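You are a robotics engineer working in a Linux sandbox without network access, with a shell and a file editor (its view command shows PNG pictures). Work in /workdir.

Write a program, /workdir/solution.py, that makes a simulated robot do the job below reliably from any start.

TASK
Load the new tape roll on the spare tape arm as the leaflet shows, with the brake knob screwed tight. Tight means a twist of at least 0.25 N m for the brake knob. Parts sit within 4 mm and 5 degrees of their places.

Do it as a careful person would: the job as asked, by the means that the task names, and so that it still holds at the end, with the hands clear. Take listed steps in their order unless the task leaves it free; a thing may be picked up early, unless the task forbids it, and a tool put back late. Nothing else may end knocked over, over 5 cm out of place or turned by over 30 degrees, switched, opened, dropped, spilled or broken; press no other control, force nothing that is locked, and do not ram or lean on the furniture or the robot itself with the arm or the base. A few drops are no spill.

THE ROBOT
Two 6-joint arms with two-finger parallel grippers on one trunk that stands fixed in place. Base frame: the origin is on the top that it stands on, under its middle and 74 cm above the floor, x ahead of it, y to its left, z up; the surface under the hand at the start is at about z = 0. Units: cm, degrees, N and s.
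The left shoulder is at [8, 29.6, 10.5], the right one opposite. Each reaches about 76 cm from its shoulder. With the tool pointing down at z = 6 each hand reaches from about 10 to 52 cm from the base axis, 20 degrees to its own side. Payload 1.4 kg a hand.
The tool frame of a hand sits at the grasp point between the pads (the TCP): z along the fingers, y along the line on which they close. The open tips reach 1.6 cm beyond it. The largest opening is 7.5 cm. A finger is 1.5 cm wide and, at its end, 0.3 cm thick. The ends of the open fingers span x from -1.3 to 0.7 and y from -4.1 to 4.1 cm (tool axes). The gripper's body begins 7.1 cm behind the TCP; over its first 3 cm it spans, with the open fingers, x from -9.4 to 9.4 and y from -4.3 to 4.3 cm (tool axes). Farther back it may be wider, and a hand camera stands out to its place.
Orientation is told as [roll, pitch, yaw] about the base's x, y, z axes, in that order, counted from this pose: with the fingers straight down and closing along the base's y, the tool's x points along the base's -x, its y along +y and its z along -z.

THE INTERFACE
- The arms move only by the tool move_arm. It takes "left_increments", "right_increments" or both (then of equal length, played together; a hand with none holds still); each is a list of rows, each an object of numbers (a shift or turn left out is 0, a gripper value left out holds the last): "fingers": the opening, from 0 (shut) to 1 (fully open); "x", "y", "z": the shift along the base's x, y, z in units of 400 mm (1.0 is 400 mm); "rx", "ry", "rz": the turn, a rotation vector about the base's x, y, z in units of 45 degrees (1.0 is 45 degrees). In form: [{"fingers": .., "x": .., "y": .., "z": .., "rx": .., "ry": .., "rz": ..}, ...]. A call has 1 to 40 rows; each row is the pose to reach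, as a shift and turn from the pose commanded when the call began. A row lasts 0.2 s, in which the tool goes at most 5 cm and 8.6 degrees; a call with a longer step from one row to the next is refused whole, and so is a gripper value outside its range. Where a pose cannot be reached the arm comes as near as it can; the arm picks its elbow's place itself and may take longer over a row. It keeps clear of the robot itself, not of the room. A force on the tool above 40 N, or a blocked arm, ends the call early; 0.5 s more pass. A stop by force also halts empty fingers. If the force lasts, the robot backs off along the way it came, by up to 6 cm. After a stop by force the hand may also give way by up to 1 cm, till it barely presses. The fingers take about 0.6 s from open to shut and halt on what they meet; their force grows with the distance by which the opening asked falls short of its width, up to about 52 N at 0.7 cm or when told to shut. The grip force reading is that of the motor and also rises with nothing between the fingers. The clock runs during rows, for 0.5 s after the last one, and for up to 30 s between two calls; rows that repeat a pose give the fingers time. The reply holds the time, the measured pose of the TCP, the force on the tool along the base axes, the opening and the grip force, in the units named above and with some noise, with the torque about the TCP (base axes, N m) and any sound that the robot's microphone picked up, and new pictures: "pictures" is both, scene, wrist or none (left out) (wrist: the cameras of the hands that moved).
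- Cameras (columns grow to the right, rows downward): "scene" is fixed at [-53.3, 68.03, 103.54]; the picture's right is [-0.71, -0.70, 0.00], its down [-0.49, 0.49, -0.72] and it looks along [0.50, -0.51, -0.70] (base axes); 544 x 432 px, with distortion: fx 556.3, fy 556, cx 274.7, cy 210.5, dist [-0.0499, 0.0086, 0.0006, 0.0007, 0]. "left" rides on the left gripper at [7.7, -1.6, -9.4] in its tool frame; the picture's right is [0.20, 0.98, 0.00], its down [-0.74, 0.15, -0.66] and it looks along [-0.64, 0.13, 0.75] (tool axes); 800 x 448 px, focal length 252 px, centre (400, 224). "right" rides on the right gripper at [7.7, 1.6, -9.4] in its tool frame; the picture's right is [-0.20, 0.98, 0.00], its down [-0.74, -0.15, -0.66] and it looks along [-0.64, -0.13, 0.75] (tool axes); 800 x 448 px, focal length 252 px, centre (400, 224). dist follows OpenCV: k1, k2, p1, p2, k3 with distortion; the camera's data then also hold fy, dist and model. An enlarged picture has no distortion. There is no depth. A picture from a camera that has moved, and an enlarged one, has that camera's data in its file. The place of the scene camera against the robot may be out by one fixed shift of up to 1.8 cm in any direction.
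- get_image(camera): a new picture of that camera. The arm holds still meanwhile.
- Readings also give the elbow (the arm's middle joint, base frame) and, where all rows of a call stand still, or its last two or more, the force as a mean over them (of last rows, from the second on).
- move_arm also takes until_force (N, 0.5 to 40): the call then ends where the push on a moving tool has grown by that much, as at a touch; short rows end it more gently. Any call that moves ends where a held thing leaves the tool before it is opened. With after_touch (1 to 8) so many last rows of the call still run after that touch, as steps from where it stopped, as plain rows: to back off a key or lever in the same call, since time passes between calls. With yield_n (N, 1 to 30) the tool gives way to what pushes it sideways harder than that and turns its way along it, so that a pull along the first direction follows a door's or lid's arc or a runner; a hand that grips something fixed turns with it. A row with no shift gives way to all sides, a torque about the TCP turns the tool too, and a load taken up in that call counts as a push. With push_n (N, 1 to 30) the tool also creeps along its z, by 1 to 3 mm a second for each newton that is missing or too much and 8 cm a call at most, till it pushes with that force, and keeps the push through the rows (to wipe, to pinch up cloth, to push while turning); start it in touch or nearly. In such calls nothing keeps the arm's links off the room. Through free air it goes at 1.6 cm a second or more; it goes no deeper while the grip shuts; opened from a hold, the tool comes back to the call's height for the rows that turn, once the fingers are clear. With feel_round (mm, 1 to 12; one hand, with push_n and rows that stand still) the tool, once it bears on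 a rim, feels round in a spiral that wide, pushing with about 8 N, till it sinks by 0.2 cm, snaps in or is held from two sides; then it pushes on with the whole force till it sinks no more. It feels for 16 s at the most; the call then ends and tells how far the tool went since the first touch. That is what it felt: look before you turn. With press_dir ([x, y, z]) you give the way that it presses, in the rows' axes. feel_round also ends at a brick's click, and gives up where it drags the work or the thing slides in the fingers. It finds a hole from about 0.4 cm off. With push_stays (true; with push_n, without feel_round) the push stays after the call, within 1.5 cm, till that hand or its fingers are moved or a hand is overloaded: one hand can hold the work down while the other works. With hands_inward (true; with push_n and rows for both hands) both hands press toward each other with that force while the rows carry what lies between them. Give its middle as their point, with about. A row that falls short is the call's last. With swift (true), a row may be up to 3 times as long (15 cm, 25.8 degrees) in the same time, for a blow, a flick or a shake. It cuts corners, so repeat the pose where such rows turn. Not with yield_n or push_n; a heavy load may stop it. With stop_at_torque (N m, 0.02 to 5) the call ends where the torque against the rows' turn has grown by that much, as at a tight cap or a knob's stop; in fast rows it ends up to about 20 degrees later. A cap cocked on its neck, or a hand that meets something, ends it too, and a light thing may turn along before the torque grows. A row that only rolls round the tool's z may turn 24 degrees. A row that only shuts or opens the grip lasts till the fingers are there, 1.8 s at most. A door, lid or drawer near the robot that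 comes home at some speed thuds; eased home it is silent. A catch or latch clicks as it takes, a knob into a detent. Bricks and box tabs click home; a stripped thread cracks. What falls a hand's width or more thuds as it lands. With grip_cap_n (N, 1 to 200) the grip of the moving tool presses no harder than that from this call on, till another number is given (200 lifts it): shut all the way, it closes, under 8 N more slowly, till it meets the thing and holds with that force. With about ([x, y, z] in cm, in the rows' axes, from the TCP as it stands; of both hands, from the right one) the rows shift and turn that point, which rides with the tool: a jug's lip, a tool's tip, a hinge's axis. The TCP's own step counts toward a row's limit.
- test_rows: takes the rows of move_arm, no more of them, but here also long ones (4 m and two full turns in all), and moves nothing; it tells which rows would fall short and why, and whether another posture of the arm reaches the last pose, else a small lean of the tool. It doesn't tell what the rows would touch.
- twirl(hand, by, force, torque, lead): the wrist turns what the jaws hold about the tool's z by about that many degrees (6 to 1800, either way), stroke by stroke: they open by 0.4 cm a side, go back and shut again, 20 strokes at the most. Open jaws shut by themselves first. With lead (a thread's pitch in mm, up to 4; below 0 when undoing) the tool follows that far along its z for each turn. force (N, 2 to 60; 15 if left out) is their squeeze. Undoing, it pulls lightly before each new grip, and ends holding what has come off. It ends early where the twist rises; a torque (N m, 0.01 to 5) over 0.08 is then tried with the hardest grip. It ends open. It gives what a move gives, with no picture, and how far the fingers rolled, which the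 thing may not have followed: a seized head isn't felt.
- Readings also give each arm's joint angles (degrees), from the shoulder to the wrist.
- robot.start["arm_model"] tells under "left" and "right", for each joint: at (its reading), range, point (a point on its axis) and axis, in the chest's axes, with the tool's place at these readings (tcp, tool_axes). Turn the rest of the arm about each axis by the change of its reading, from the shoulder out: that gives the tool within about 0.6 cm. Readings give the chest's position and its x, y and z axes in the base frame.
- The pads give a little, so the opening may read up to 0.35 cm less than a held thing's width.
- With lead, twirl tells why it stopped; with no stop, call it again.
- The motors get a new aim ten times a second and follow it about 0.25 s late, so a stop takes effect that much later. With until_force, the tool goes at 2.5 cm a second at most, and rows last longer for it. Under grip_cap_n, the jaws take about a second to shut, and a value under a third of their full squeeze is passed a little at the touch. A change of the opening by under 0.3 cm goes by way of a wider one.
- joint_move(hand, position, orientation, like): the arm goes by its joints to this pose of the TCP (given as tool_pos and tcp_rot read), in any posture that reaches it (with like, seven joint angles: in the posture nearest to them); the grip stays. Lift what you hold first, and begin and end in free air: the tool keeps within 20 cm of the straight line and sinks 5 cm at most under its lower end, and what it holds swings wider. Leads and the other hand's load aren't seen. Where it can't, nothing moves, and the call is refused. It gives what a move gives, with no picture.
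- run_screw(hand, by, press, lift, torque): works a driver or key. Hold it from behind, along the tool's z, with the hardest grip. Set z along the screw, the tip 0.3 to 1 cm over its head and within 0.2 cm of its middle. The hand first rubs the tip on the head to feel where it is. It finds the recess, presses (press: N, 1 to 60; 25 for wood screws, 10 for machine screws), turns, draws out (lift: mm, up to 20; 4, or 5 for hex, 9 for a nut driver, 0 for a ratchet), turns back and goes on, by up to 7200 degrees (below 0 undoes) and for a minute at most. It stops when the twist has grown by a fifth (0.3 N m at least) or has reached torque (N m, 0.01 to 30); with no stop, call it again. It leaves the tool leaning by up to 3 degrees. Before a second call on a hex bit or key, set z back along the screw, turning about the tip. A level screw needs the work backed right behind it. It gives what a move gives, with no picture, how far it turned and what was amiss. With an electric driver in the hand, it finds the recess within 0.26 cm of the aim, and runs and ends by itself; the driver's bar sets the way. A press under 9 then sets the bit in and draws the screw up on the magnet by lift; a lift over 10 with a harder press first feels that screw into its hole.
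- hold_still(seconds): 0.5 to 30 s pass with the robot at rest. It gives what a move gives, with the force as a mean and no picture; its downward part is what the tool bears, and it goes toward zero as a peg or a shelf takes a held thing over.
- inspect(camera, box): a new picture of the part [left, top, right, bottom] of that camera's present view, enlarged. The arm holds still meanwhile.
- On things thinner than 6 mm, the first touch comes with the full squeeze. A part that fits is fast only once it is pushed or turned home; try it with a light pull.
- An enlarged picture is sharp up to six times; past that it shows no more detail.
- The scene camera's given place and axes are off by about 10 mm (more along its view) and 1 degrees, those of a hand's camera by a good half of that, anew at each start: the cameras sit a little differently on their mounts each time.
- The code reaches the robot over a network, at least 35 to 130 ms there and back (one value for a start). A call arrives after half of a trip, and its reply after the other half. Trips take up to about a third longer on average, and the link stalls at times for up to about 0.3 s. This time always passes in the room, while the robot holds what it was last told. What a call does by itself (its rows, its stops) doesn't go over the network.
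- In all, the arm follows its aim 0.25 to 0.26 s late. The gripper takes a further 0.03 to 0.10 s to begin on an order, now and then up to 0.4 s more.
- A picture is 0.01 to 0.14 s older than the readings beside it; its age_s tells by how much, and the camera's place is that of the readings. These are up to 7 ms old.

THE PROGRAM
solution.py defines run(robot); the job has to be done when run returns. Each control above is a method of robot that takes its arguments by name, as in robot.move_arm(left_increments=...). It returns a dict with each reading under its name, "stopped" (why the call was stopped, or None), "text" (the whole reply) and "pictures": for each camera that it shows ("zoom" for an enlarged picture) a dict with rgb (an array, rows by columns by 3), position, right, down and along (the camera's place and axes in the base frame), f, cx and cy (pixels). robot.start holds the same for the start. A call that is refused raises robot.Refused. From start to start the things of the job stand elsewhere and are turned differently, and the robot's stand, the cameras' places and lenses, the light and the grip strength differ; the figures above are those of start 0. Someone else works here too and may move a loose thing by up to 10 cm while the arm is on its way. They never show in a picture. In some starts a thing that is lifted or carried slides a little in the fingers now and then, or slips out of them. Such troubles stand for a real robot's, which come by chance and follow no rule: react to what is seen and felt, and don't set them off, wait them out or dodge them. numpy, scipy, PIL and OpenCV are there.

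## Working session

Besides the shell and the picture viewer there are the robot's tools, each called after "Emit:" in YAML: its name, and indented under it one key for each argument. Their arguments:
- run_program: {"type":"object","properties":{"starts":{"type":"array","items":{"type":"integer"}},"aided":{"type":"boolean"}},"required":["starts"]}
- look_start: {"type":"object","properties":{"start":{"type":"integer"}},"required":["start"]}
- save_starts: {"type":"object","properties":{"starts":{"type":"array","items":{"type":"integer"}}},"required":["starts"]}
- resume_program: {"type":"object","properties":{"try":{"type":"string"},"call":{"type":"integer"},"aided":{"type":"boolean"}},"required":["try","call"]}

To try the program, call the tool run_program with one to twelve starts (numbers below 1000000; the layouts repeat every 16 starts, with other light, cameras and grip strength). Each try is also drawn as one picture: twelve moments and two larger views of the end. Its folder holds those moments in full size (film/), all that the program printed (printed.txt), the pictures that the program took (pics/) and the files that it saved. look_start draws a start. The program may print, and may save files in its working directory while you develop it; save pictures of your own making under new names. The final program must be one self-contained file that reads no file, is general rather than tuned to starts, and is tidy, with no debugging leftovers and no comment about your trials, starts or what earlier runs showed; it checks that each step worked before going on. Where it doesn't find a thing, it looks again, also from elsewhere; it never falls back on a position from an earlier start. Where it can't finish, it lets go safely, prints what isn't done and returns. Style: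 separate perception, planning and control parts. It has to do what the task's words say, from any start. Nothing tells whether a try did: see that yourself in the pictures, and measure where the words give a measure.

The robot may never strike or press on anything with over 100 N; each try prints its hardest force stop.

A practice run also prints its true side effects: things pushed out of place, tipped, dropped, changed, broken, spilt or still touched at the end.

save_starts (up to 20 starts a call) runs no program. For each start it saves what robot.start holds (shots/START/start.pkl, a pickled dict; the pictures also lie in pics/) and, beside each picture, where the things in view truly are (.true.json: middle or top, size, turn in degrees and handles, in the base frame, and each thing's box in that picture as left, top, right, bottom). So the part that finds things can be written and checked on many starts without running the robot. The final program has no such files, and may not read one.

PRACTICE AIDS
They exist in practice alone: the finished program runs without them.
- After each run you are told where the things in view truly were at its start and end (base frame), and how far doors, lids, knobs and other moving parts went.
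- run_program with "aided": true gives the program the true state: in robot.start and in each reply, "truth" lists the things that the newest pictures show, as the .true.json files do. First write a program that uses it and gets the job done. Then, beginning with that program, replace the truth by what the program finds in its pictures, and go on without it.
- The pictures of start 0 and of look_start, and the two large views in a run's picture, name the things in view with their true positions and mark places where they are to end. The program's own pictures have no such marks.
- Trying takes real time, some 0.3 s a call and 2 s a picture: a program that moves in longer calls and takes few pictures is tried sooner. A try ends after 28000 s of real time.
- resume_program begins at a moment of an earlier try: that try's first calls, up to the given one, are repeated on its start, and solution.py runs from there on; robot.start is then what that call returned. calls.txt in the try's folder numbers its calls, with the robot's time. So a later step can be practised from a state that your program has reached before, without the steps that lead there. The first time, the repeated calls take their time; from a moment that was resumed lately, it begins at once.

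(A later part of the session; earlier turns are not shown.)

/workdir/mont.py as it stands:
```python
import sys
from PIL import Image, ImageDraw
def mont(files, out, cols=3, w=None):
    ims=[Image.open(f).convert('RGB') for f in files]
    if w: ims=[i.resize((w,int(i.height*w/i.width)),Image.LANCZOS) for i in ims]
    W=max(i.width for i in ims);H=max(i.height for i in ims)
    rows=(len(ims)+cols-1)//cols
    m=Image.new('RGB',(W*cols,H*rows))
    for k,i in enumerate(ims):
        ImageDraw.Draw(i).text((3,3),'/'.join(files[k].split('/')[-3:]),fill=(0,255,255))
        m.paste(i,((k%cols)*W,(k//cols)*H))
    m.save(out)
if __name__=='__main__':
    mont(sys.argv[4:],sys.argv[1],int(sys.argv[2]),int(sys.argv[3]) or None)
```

View /workdir/tmp/a.png

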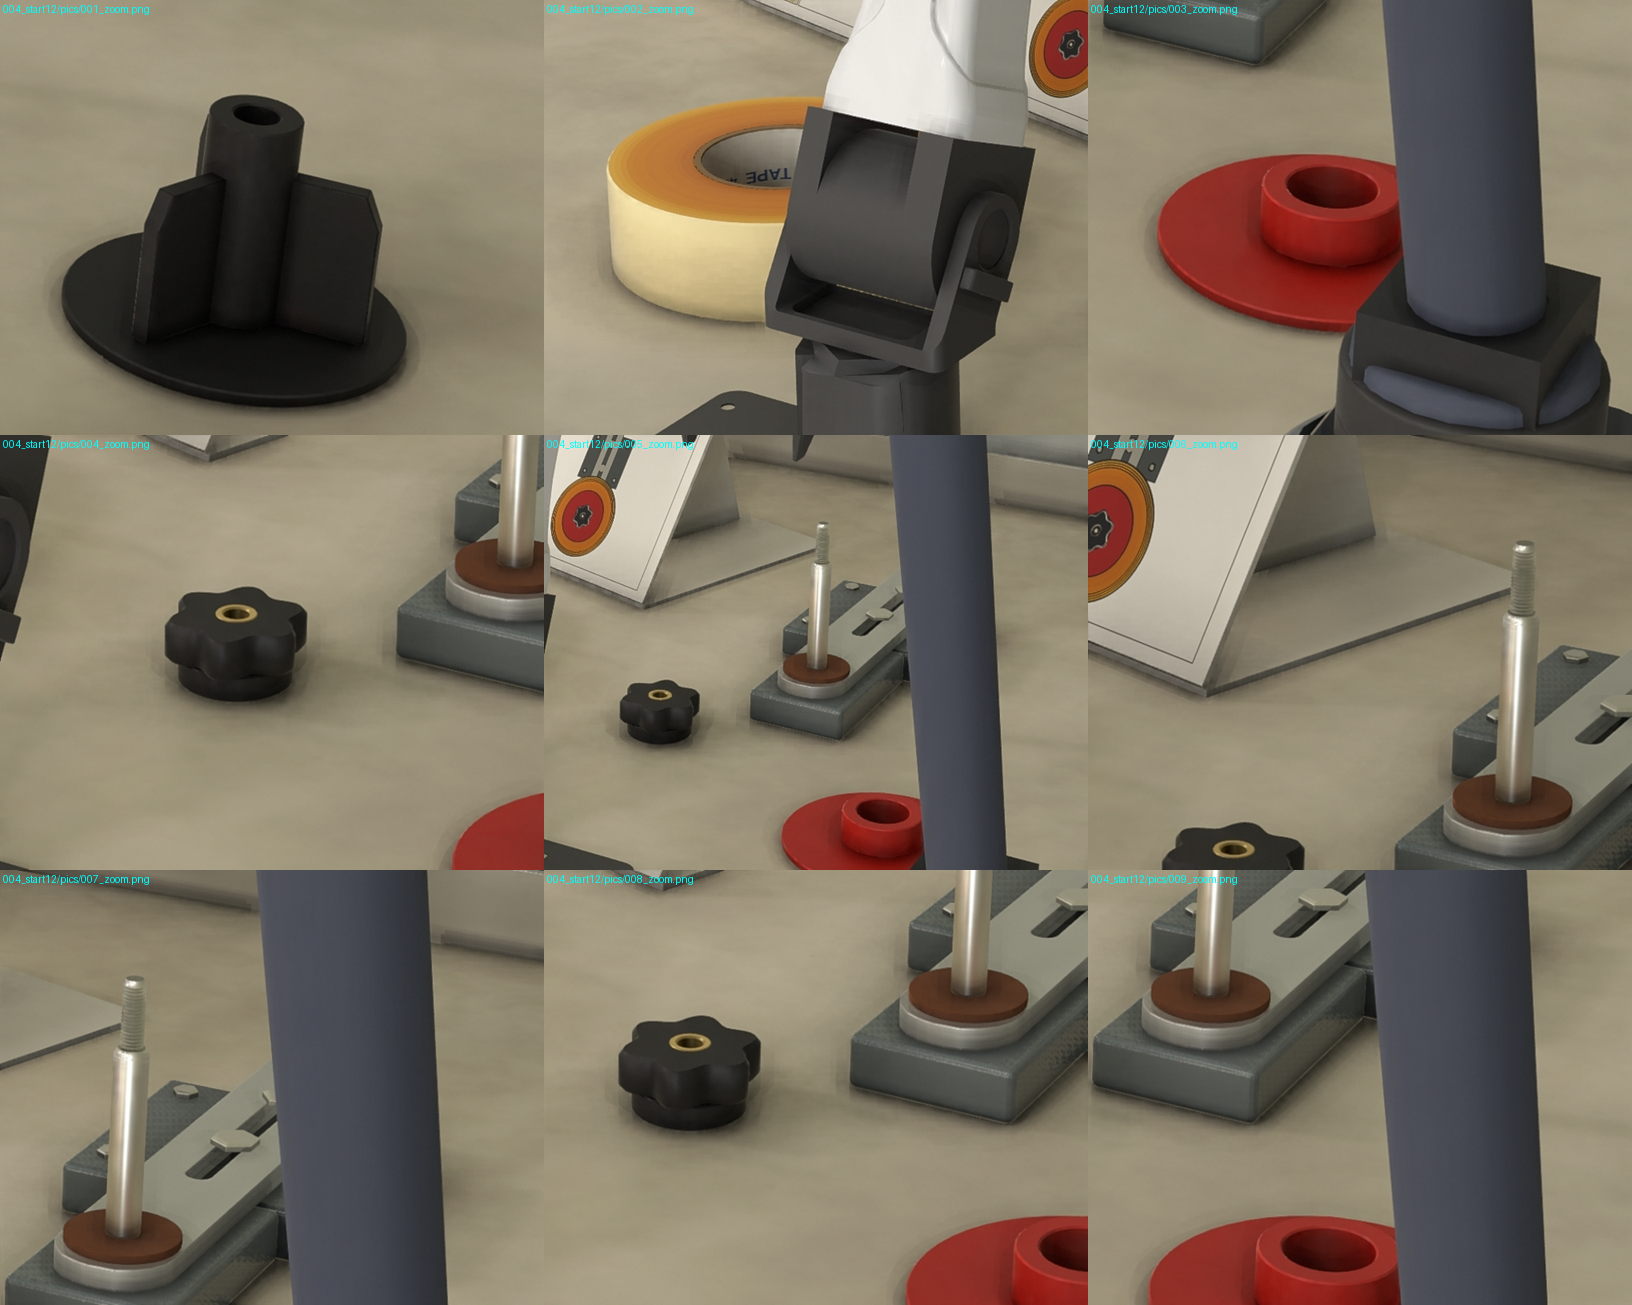

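View /workdir/tmp/b.png

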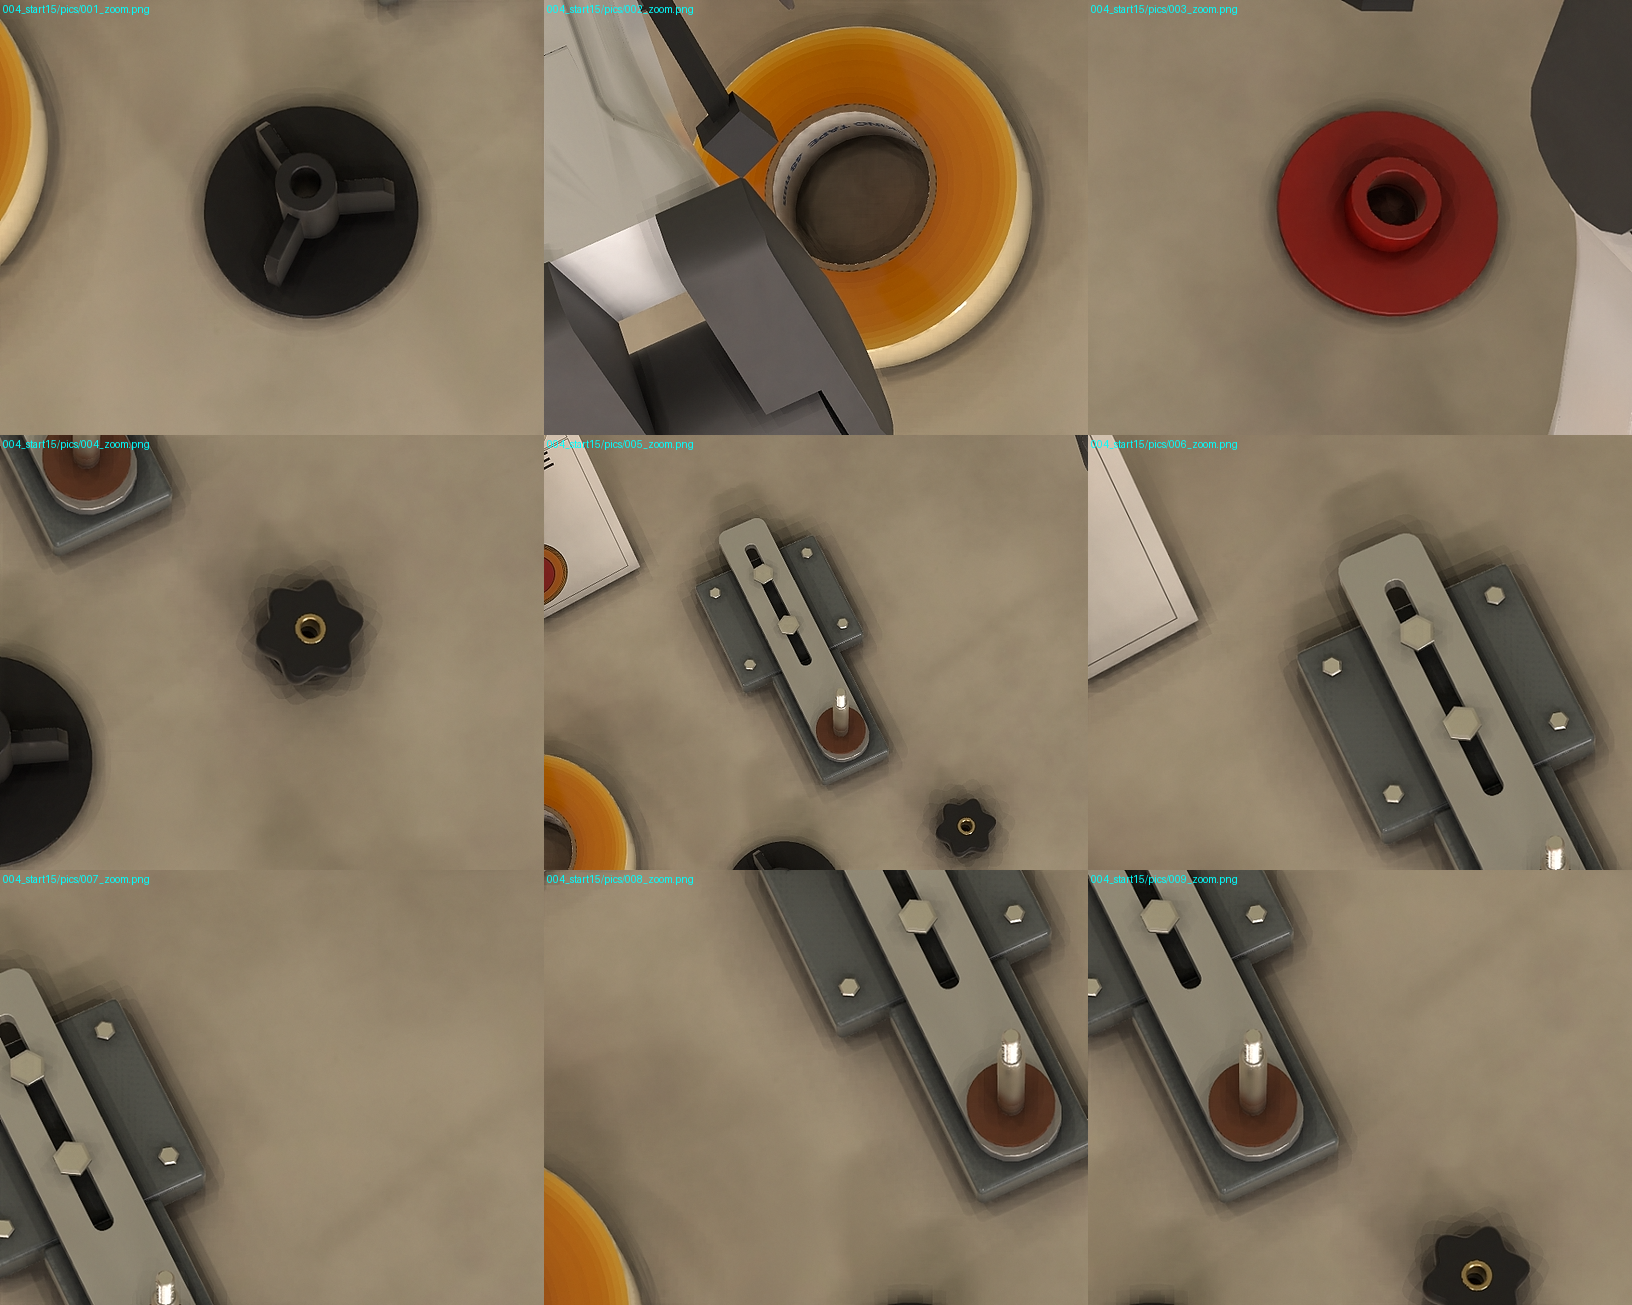

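```bash
cd /workdir; mkdir -p dev; cat > dev/measure.py <<'EOF'
import pickle,glob,numpy as np,cv2,sys
from scipy.spatial.transform import Rotation as Ro
from scipy.optimize import least_squares
from scipy.ndimage import map_coordinates
from PIL import Image
np.set_printoptions(precision=3,suppress=True,linewidth=150)
D=dict(hf_r=4.75,hf_h=0.3,ht_r=1.25,hb_r=.62,ht_h=6.6, df_r=5.1,df_h=.3,db_r=2.0,dh_r=1.35,db_h=2.0, ro_r=8.0,ri_r=3.8,rc_r=4.1,ro_h=4.8,
 kb_r=1.8,kb_h=.9,k_h=2.3,k_r=2.05,k_a=.28,ki_r=.62,kh_r=.38, w_r=2.0,w_h=2.9,b_h=2.6,s_r=.6,s_h=9.4,t_r=.4,t_h=11.9,bar_w=2.1,bar_l=20.5,
 blk_h=2.0,n_w=2.8,n_f=3.0,p_w=5.0,p_0=7.7,p_1=17.7,rib_r=3.75,rib_t=.3,rib_h=4.7,rib_c=3.7,rib_r2=3.3)
def circ(r,z,n=60):
    a=np.arange(n)*2*np.pi/n
    return np.c_[r*np.cos(a),r*np.sin(a),np.full(n,z)],np.c_[-np.sin(a),np.cos(a),0*a]
def line(a,b,n=16):
    a=np.array(a,float);b=np.array(b,float);t=(np.arange(n)+.5)[:,None]/n*.8+.1
    return a+t*(b-a),np.tile((b-a)/np.linalg.norm(b-a),(n,1))
def sil(r,z0,z1,c,n=12):
    a0=np.arctan2(c[1],c[0]);d=np.arccos(r/np.hypot(c[0],c[1]))
    return [line([r*np.cos(a),r*np.sin(a),z0],[r*np.cos(a),r*np.sin(a),z1],n) for a in (a0+d,a0-d)]
def model(n,d,c):
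    if n=='hub':
        E=[circ(d['hf_r'],0),circ(d['hf_r'],d['hf_h']),circ(d['ht_r'],d['ht_h'],30),circ(d['hb_r'],d['ht_h'],20)]+sil(d['ht_r'],4.8,d['ht_h'],c)
        S=[(d['hf_r'],0,0,d['hf_h']),(d['ht_r'],d['hb_r'],0,d['ht_h'])]
    if n=='disc':
        E=[circ(d['df_r'],0),circ(d['df_r'],d['df_h']),circ(d['db_r'],d['db_h'],40),circ(d['dh_r'],d['db_h'],30)]+sil(d['db_r'],.3,d['db_h'],c)
        S=[(d['df_r'],d['dh_r'],0,d['df_h']),(d['db_r'],d['dh_r'],0,d['db_h'])]
    if n=='roll':
        E=[circ(d['ro_r'],0),circ(d['ro_r'],d['ro_h']),circ(d['ri_r'],d['ro_h']),circ(d['rc_r'],d['ro_h']),circ(d['ri_r'],0)]+sil(d['ro_r'],0,d['ro_h'],c)
        S=[(d['ro_r'],d['ri_r'],0,d['ro_h'])]
    if n=='knob':
        a=np.arange(72)*2*np.pi/72;r=d['k_r']+d['k_a']*np.cos(6*a)
        P=np.c_[r*np.cos(a),r*np.sin(a),np.full(72,d['k_h'])];T=np.roll(P,-1,0)-np.roll(P,1,0)
        E=[circ(d['kb_r'],0,40),circ(d['ki_r'],d['k_h'],20),(P,T)]
        S=[(d['kb_r'],0,0,d['kb_h']),(d['k_r']-d['k_a'],0,d['kb_h'],d['k_h'])]
    if n=='arm':
        h=d['blk_h'];b=d['b_h']
        E=[circ(d['w_r'],d['w_h'],40),circ(d['w_r'],b,40),circ(d['t_r']-.08,d['t_h'],12),circ(d['s_r'],d['s_h']-.1,16),circ(d['s_r'],d['w_h'],16)]+sil(d['s_r'],d['w_h'],d['s_h'],c)+sil(d['t_r'],d['s_h'],d['t_h'],c)
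        for s in (1,-1):
            E+=[line([1,s*d['bar_w'],b],[d['bar_l']-1,s*d['bar_w'],b]),line([-d['n_f'],s*d['n_w'],0],[d['p_0'],s*d['n_w'],0]),line([-d['n_f'],s*d['n_w'],h],[d['p_0'],s*d['n_w'],h]),
              line([d['p_0'],s*d['p_w'],h],[d['p_1'],s*d['p_w'],h]),line([d['p_0'],s*d['p_w'],0],[d['p_1'],s*d['p_w'],0])]
            for z in (0,h):
              E+=[line([d['p_0'],s*d['n_w'],z],[d['p_0'],s*d['p_w'],z],5),line([d['p_1'],s*d['n_w'],z],[d['p_1'],s*d['p_w'],z],5)]
        E+=[line([-d['n_f'],-d['n_w'],z],[-d['n_f'],d['n_w'],z],8) for z in (0,h)]+[line([d['bar_l'],-1,b],[d['bar_l'],1,b],5)]
        S=[(d['w_r'],0,b,d['w_h']),(d['s_r'],0,b,d['s_h']),(d['t_r']-.08,0,b,d['t_h']),(-d['n_f'],d['p_0']+1,d['n_w'],0,h),(d['p_0'],d['p_1'],d['p_w'],0,h),(0,d['bar_l'],d['bar_w'],h,b)]
    return np.vstack([e[0] for e in E]),np.vstack([e[1] for e in E]),S
def hidden(P,c,S,e=.02):
    V=c-P;H=np.zeros(len(P),bool)
    for s in S:
        ta=(s[-2]+e-P[:,2])/V[:,2];tb=(s[-1]-e-P[:,2])/V[:,2]
        t0=np.maximum(np.minimum(ta,tb),0);t1=np.minimum(np.maximum(ta,tb),1)
        if len(s)==4:
            t=np.clip(-(P[:,:2]*V[:,:2]).sum(1)/(V[:,:2]**2).sum(1),t0,t1)
            rr=lambda t:np.hypot(*(P[:,:2]+t[:,None]*V[:,:2]).T)
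            H|=(t1>t0)&(rr(t)<s[0]-e)&(np.maximum(rr(t0),rr(t1))>s[1]+e)
        else:
            for k,lo,hi in ((0,s[0]+e,s[1]-e),(1,-s[2]+e,s[2]-e)):
                ta=(lo-P[:,k])/V[:,k];tb=(hi-P[:,k])/V[:,k]
                t0=np.maximum(t0,np.minimum(ta,tb));t1=np.minimum(t1,np.maximum(ta,tb))
            H|=t1>t0
    return H
def proj(c,R,p,X):
    Y=(X-p)@R
    return np.c_[c['cx']+c['f']*Y[:,0]/Y[:,2],c['cy']+c['f']*Y[:,1]/Y[:,2]]
def camR(c):
    R=np.array([c['right'],c['down'],c['along']]).T;u,s,v=np.linalg.svd(R);return u@v
EOF
python3 mont.py tmp/c.png 4 400 runs/004_start{9,4,3,5,14,7}/pics/00[1-5]_zoom.png; python3 -c "
from PIL import Image
im=Image.open('tmp/c.png');print(im.size)"; python3 mont.py tmp/c.png 3 0 runs/004_start{9,4,3,5,14,7}/pics/005_zoom.png
```

```text
(1600, 2552)
```

View /workdir/tmp/c.png

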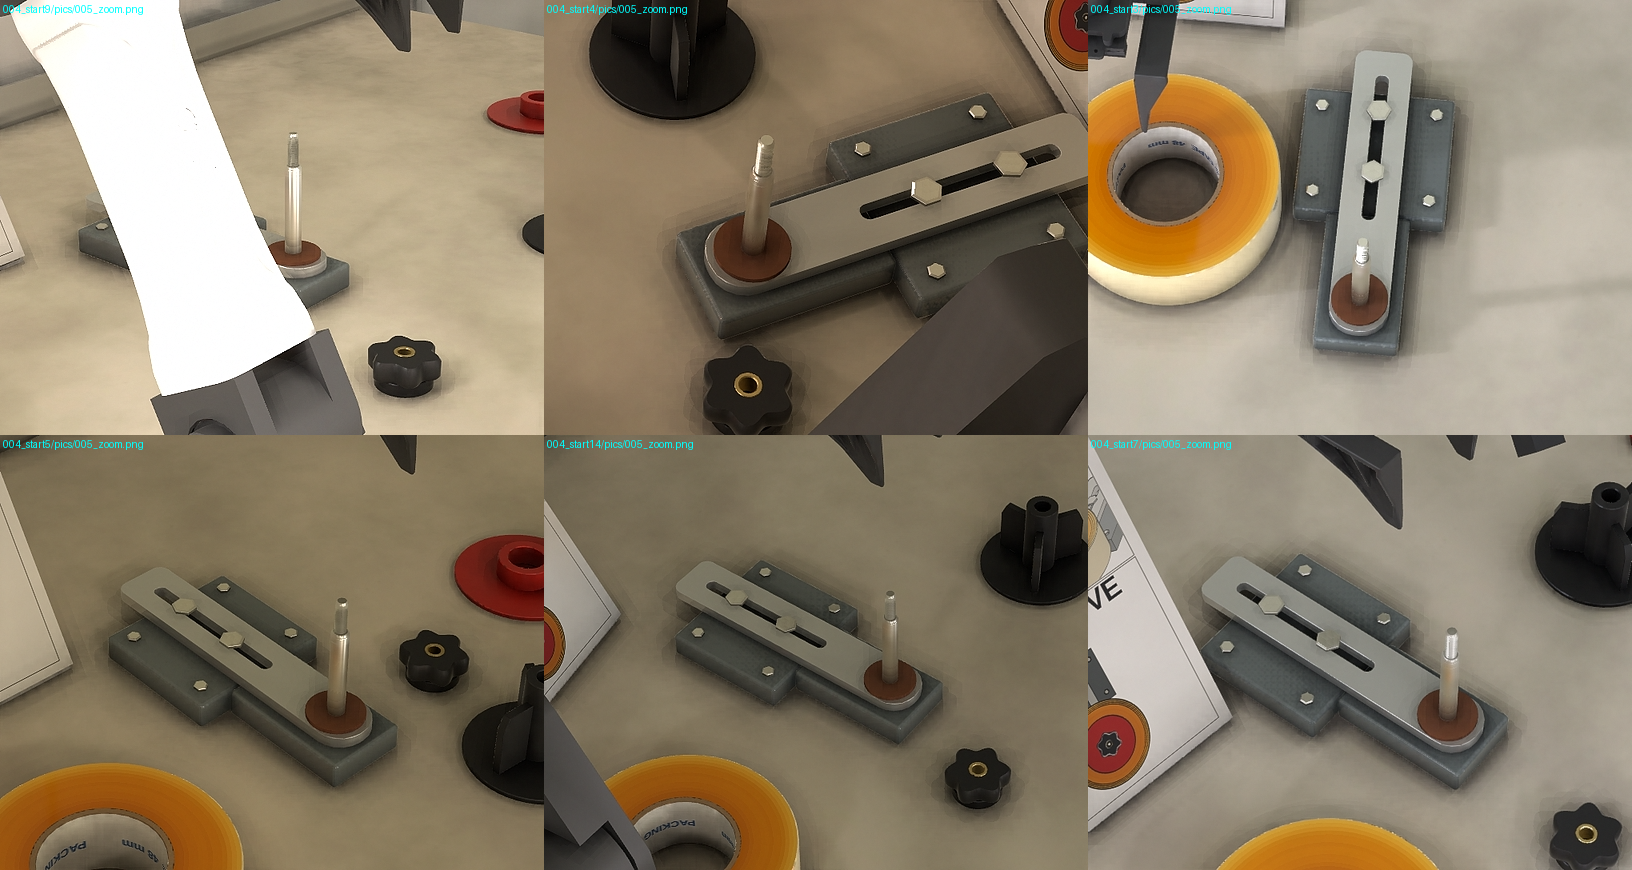

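```bash
cd /workdir; cat > dev/measure2.py <<'EOF'
from measure import *
W={4:((208,247),(468,163)),3:((272,298),(291,110)),5:((336,275),(184,172)),14:((346,243),(192,162)),7:((360,280),(183,168)),12:((273,232),(336,178)),15:((297,298),(219,138))}
def rz(a): return Ro.from_euler('z',a).as_matrix()
def grad(c):
    g=cv2.GaussianBlur(np.sqrt(c['rgb'].astype(np.float32))*16,(0,0),1.0);return g
def search(g,uv,n,L):
    s=np.arange(-L-1,L+1.01,.5)
    q=uv[:,None]+n[:,None]*s[None,:,None]
    pr=np.stack([map_coordinates(g[...,k],[q[...,1]-.5,q[...,0]-.5],order=1,mode='nearest') for k in range(3)],-1)
    d=np.linalg.norm(pr[:,2:]-pr[:,:-2],axis=2);s=s[1:-1]
    pk=(d[:,1:-1]>=d[:,2:])&(d[:,1:-1]>d[:,:-2])
    sc=pk*np.minimum(d[:,1:-1],25)*np.exp(-.5*(s[1:-1]/L*1.5)**2);j=sc.argmax(1)+1;i=np.arange(len(j))
    a,b,c=d[i,j-1],d[i,j],d[i,j+1]
    return s[j]+.5*np.clip(.5*(a-c)/(a-2*b+c-1e-9),-.5,.5),(b>3)&pk[i,j-1]
starts=list(W);data={};st={}
for k in starts:
    z=pickle.load(open(f'../runs/004_start{k}/zooms.pkl','rb'));data[k]=z
    for t,c in z: c['g']=grad(c)
    c=z[0][1];R=camR(c);p=c['position'];X=[];U=[]
    objs={}
    for t,c in z[:4]:
        n=t['name'].split()[-1];o=np.r_[t['centre'][:2],0];objs[n]=np.r_[o[:2],np.radians(t['yaw'])]
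        P,T,S=model(n,D,p-o);v=~hidden(P,p-o,S);uv=proj(c,R,p,P[v]+o);t2=proj(c,R,p,P[v]+o+T[v]*.01)-uv;nn=t2[:,::-1]*[1,-1];nn/=np.linalg.norm(nn,axis=1)[:,None]
        g=cv2.GaussianBlur(c['g'],(0,0),2.5);gx=cv2.Sobel(g,-1,1,0);gy=cv2.Sobel(g,-1,0,1);best=(0,)
        for dx in range(-150,151,3):
          for dy in range(-130,131,3):
            q=(uv+[dx,dy]).astype(int);m=(q[:,0]>=0)&(q[:,0]<544)&(q[:,1]>=0)&(q[:,1]<c['rgb'].shape[0]);q=q[m]
            s=np.minimum(np.linalg.norm(gx[q[:,1],q[:,0]]*nn[m,:1]+gy[q[:,1],q[:,0]]*nn[m,1:],axis=1),80).sum()
            if s>best[0]:best=(s,dx,dy)
        X.append(np.array(t['centre']));U.append((c,proj(c,R,p,X[-1][None])[0]+best[1:]))
    f=lambda x:np.r_[np.concatenate([(proj(c,Ro.from_rotvec(x[:3]).as_matrix()@R,p+x[3:],xx[None])[0]-u)/2 for xx,(c,u) in zip(X,U)]),x[:3]/.02,x[3:]/1.5]
    r=least_squares(f,np.zeros(6),loss='cauchy',x_scale=[.01]*3+[1]*3,f_scale=30);r=least_squares(f,r.x,loss='cauchy',x_scale=[.01]*3+[1]*3,f_scale=2);x=r.x;print(k,x,r.fun[:8])
    R2=Ro.from_rotvec(x[:3]).as_matrix()@R;c=z[4][1];pts=[]
    for (u,v),h in zip(W[k],(2.9,3.0)):
        d=R2@[(u-c['cx'])/c['f'],(v-c['cy'])/c['f'],1];pp=p+x[3:];pts.append(pp+d*(h-pp[2])/d[2])
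    d=pts[1]-pts[0];objs['arm']=np.r_[pts[0][:2],np.arctan2(d[1],d[0])]
    st[k]=(x,objs,R,p)
keys=[k for k in D if not k.startswith('rib') and k not in('ht_h','ro_h','kb_h','kh_r')];names=['hub','roll','disc','knob','arm']
x=np.r_[[D[k] for k in keys],np.concatenate([np.r_[st[k][0],np.concatenate([st[k][1][n] for n in names])] for k in starts])];x0=x.copy()
def unpack(x,i):
    d=dict(D);d.update(zip(keys,x));y=x[len(keys)+21*i:][:21];k=starts[i]
    return d,Ro.from_rotvec(y[:3]).as_matrix()@st[k][2],st[k][3]+y[3:6],{n:y[6+3*j:9+3*j] for j,n in enumerate(names)}
def pts(d,n,o,p):
    Q=rz(o[2]);t=np.r_[o[:2],0];cl=Q.T@(p-t);P,T,S=model(n,d,cl);return P@Q.T+t,T@Q.T,lambda:~hidden(P,cl,S)
for L in (14,14,9,6,4,3,2.5,2,2):
    obs=[]
    for i,k in enumerate(starts):
        d,R,p,ob=unpack(x,i)
        for j,(t,c) in enumerate(data[k]):
            n=names[j] if j<4 else 'arm'
            P,T,v=pts(d,n,ob[n],p);uv=proj(c,R,p,P);t2=proj(c,R,p,P+T*.01)-uv;nn=t2[:,::-1]*[1,-1];nn/=np.linalg.norm(nn,axis=1)[:,None]
            v=v()&(uv>3).all(1)&(uv<[540,430]).all(1);s,ok=search(c['g'],uv,nn,L);m=v&ok
            obs.append((i,n,c,m,(uv+nn*s[:,None])[m],nn[m]))
            if L==2:
                im=cv2.resize((np.sqrt(c['rgb']/255.)*255).astype(np.uint8),None,fx=2,fy=2,interpolation=cv2.INTER_CUBIC)
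                for q,o in zip(uv[v],ok[v]): cv2.circle(im,tuple((q*2*8-4).astype(int)),10,(0,255,0) if o else (255,0,255),-1,cv2.LINE_AA,3)
                Image.fromarray(im).save(f'../tmp/fit_{k}_{j}.png')
    def f(x):
        out=[];cache={}
        for i,n,c,m,q,nn in obs:
            if i not in cache: cache[i]=unpack(x,i)
            d,R,p,ob=cache[i]
            if (i,n) not in cache: cache[i,n]=pts(d,n,ob[n],p)[0]
            out.append(((proj(c,R,p,cache[i,n][m])-q)*nn).sum(1))
        return np.concatenate(out)
    sig=np.r_[np.full(len(keys),.1 if L>9 else .5),np.tile([1,1,1,10,10,10,.005,.005,1e-3,.005,.005,1e-3,.005,.005,1e-3,.005,.005,1,5,5,1],len(starts))]
    r=f(x);J=np.zeros((len(r),len(x)))
    for a in range(len(keys)):
        e=np.zeros(len(x));e[a]=1e-5;J[:,a]=(f(x+e)-r)/1e-5
    own=np.concatenate([np.full(len(o[4]),o[0]) for o in obs])
    for a in range(21):
        e=np.zeros(len(x));e[len(keys)+a::21]=1e-5;J[np.arange(len(r)),len(keys)+a+21*own]=(f(x+e)-r)/1e-5
    dx=0*x
    for it in range(10):
        w=1/(1+((r+J@dx)/(L/3))**2);dx=-np.linalg.solve(J.T@(J*w[:,None])+np.diag(sig**-2.),J.T@(w*r)+(x-x0)/sig**2)
    x=x+dx;print(L,np.median(abs(r)))
print({k:round(float(v),3) for k,v in zip(keys,x)})
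for i,k in enumerate(starts): o=unpack(x,i)[3];print(k,o['arm'][:2],np.degrees(o['arm'][2]),np.degrees(o['knob'][2]-st[k][1]['knob'][2]))
EOF
cd dev; time python3 measure2.py; cd ..; python3 mont.py tmp/a.png 3 640 tmp/fit_12_{0,3,5}.png tmp/fit_7_{0,1,4}.png tmp/fit_5_{2,4}.png tmp/fit_4_4.png
```

```text
4 [-0.012 -0.002  0.003  0.252  1.627 -0.438] [ 0.007 -0.706  0.286  0.657  0.482  0.082 -0.658  0.11 ]
3 [ 0.006  0.037  0.019  1.462 -0.369 -0.727] [-0.11   0.318 -0.776  0.523  0.125 -1.238  0.59   0.191]
5 [-0.018 -0.004 -0.005  0.041  0.23   0.309] [-0.456  0.049 -0.247  0.21  -0.332  0.115  1.443 -0.342]
14 [-0.002  0.013  0.004  1.864 -0.064  0.03 ] [ 0.223 -0.19   0.124  1.22   0.248  0.494 -0.585 -1.774]
7 [ 0.008 -0.006 -0.003  0.643 -0.632 -0.679] [ 0.109 -0.641  0.368  0.292  0.052  0.565 -0.431 -0.141]
12 [-0.014 -0.005 -0.004  1.517  0.559 -0.889] [-0.033  0.159  1.016  0.704  0.45   0.075 -1.733 -0.803]
15 [ 0.012  0.004  0.007 -0.066  0.429  0.916] [-0.68  -0.463 -0.005 -0.025 -0.381 -0.237  2.606  0.812]
14 2.3014037832617724
14 1.3296234607696515
9 1.067986868321915
6 0.8522725477814752
4 0.6749902442097695
3 0.552394555881615
2.5 0.4848924684338185
2 0.44589978456495466
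2 0.40546490997075363
{'hf_r': 4.797, 'hf_h': 0.07, 'ht_r': 1.298, 'hb_r': 0.635, 'df_r': 5.188, 'df_h': 0.278, 'db_r': 2.099, 'dh_r': 1.361, 'db_h': 1.902, 'ro_r': 8.032, 'ri_r': 3.768, 'rc_r': 3.76, 'kb_r': 1.841, 'k_h': 2.316, 'k_r': 2.0, 'k_a': -0.258, 'ki_r': 0.683, 'w_r': 1.993, 'w_h': 3.268, 'b_h': 2.969, 's_r': 0.595, 's_h': 10.175, 't_r': 0.378, 't_h': 12.266, 'bar_w': 2.104, 'bar_l': 19.933, 'blk_h': 1.946, 'n_w': 2.963, 'n_f': 2.692, 'p_w': 5.462, 'p_0': 8.179, 'p_1': 17.539}
4 [30.97  -0.121] -0.030446097530953183 0.0018207395800210757
3 [30.937  9.938] 0.16379363008645242 0.2614940065698435
5 [30.879 -9.875] 0.31427824794695103 0.04475020135629975
14 [ 30.939 -14.879] 0.19848600122083956 0.5353046700244004
7 [ 30.941 -19.903] 0.04447268380570303 -0.2951674105568689
12 [30.733 19.901] 0.293193326687673 -0.3158404770010107
15 [30.947  0.037] 0.05013475623005588 0.06821153990164622
real	2m16.564s
user	1m37.623s
sys	0m24.668s
```

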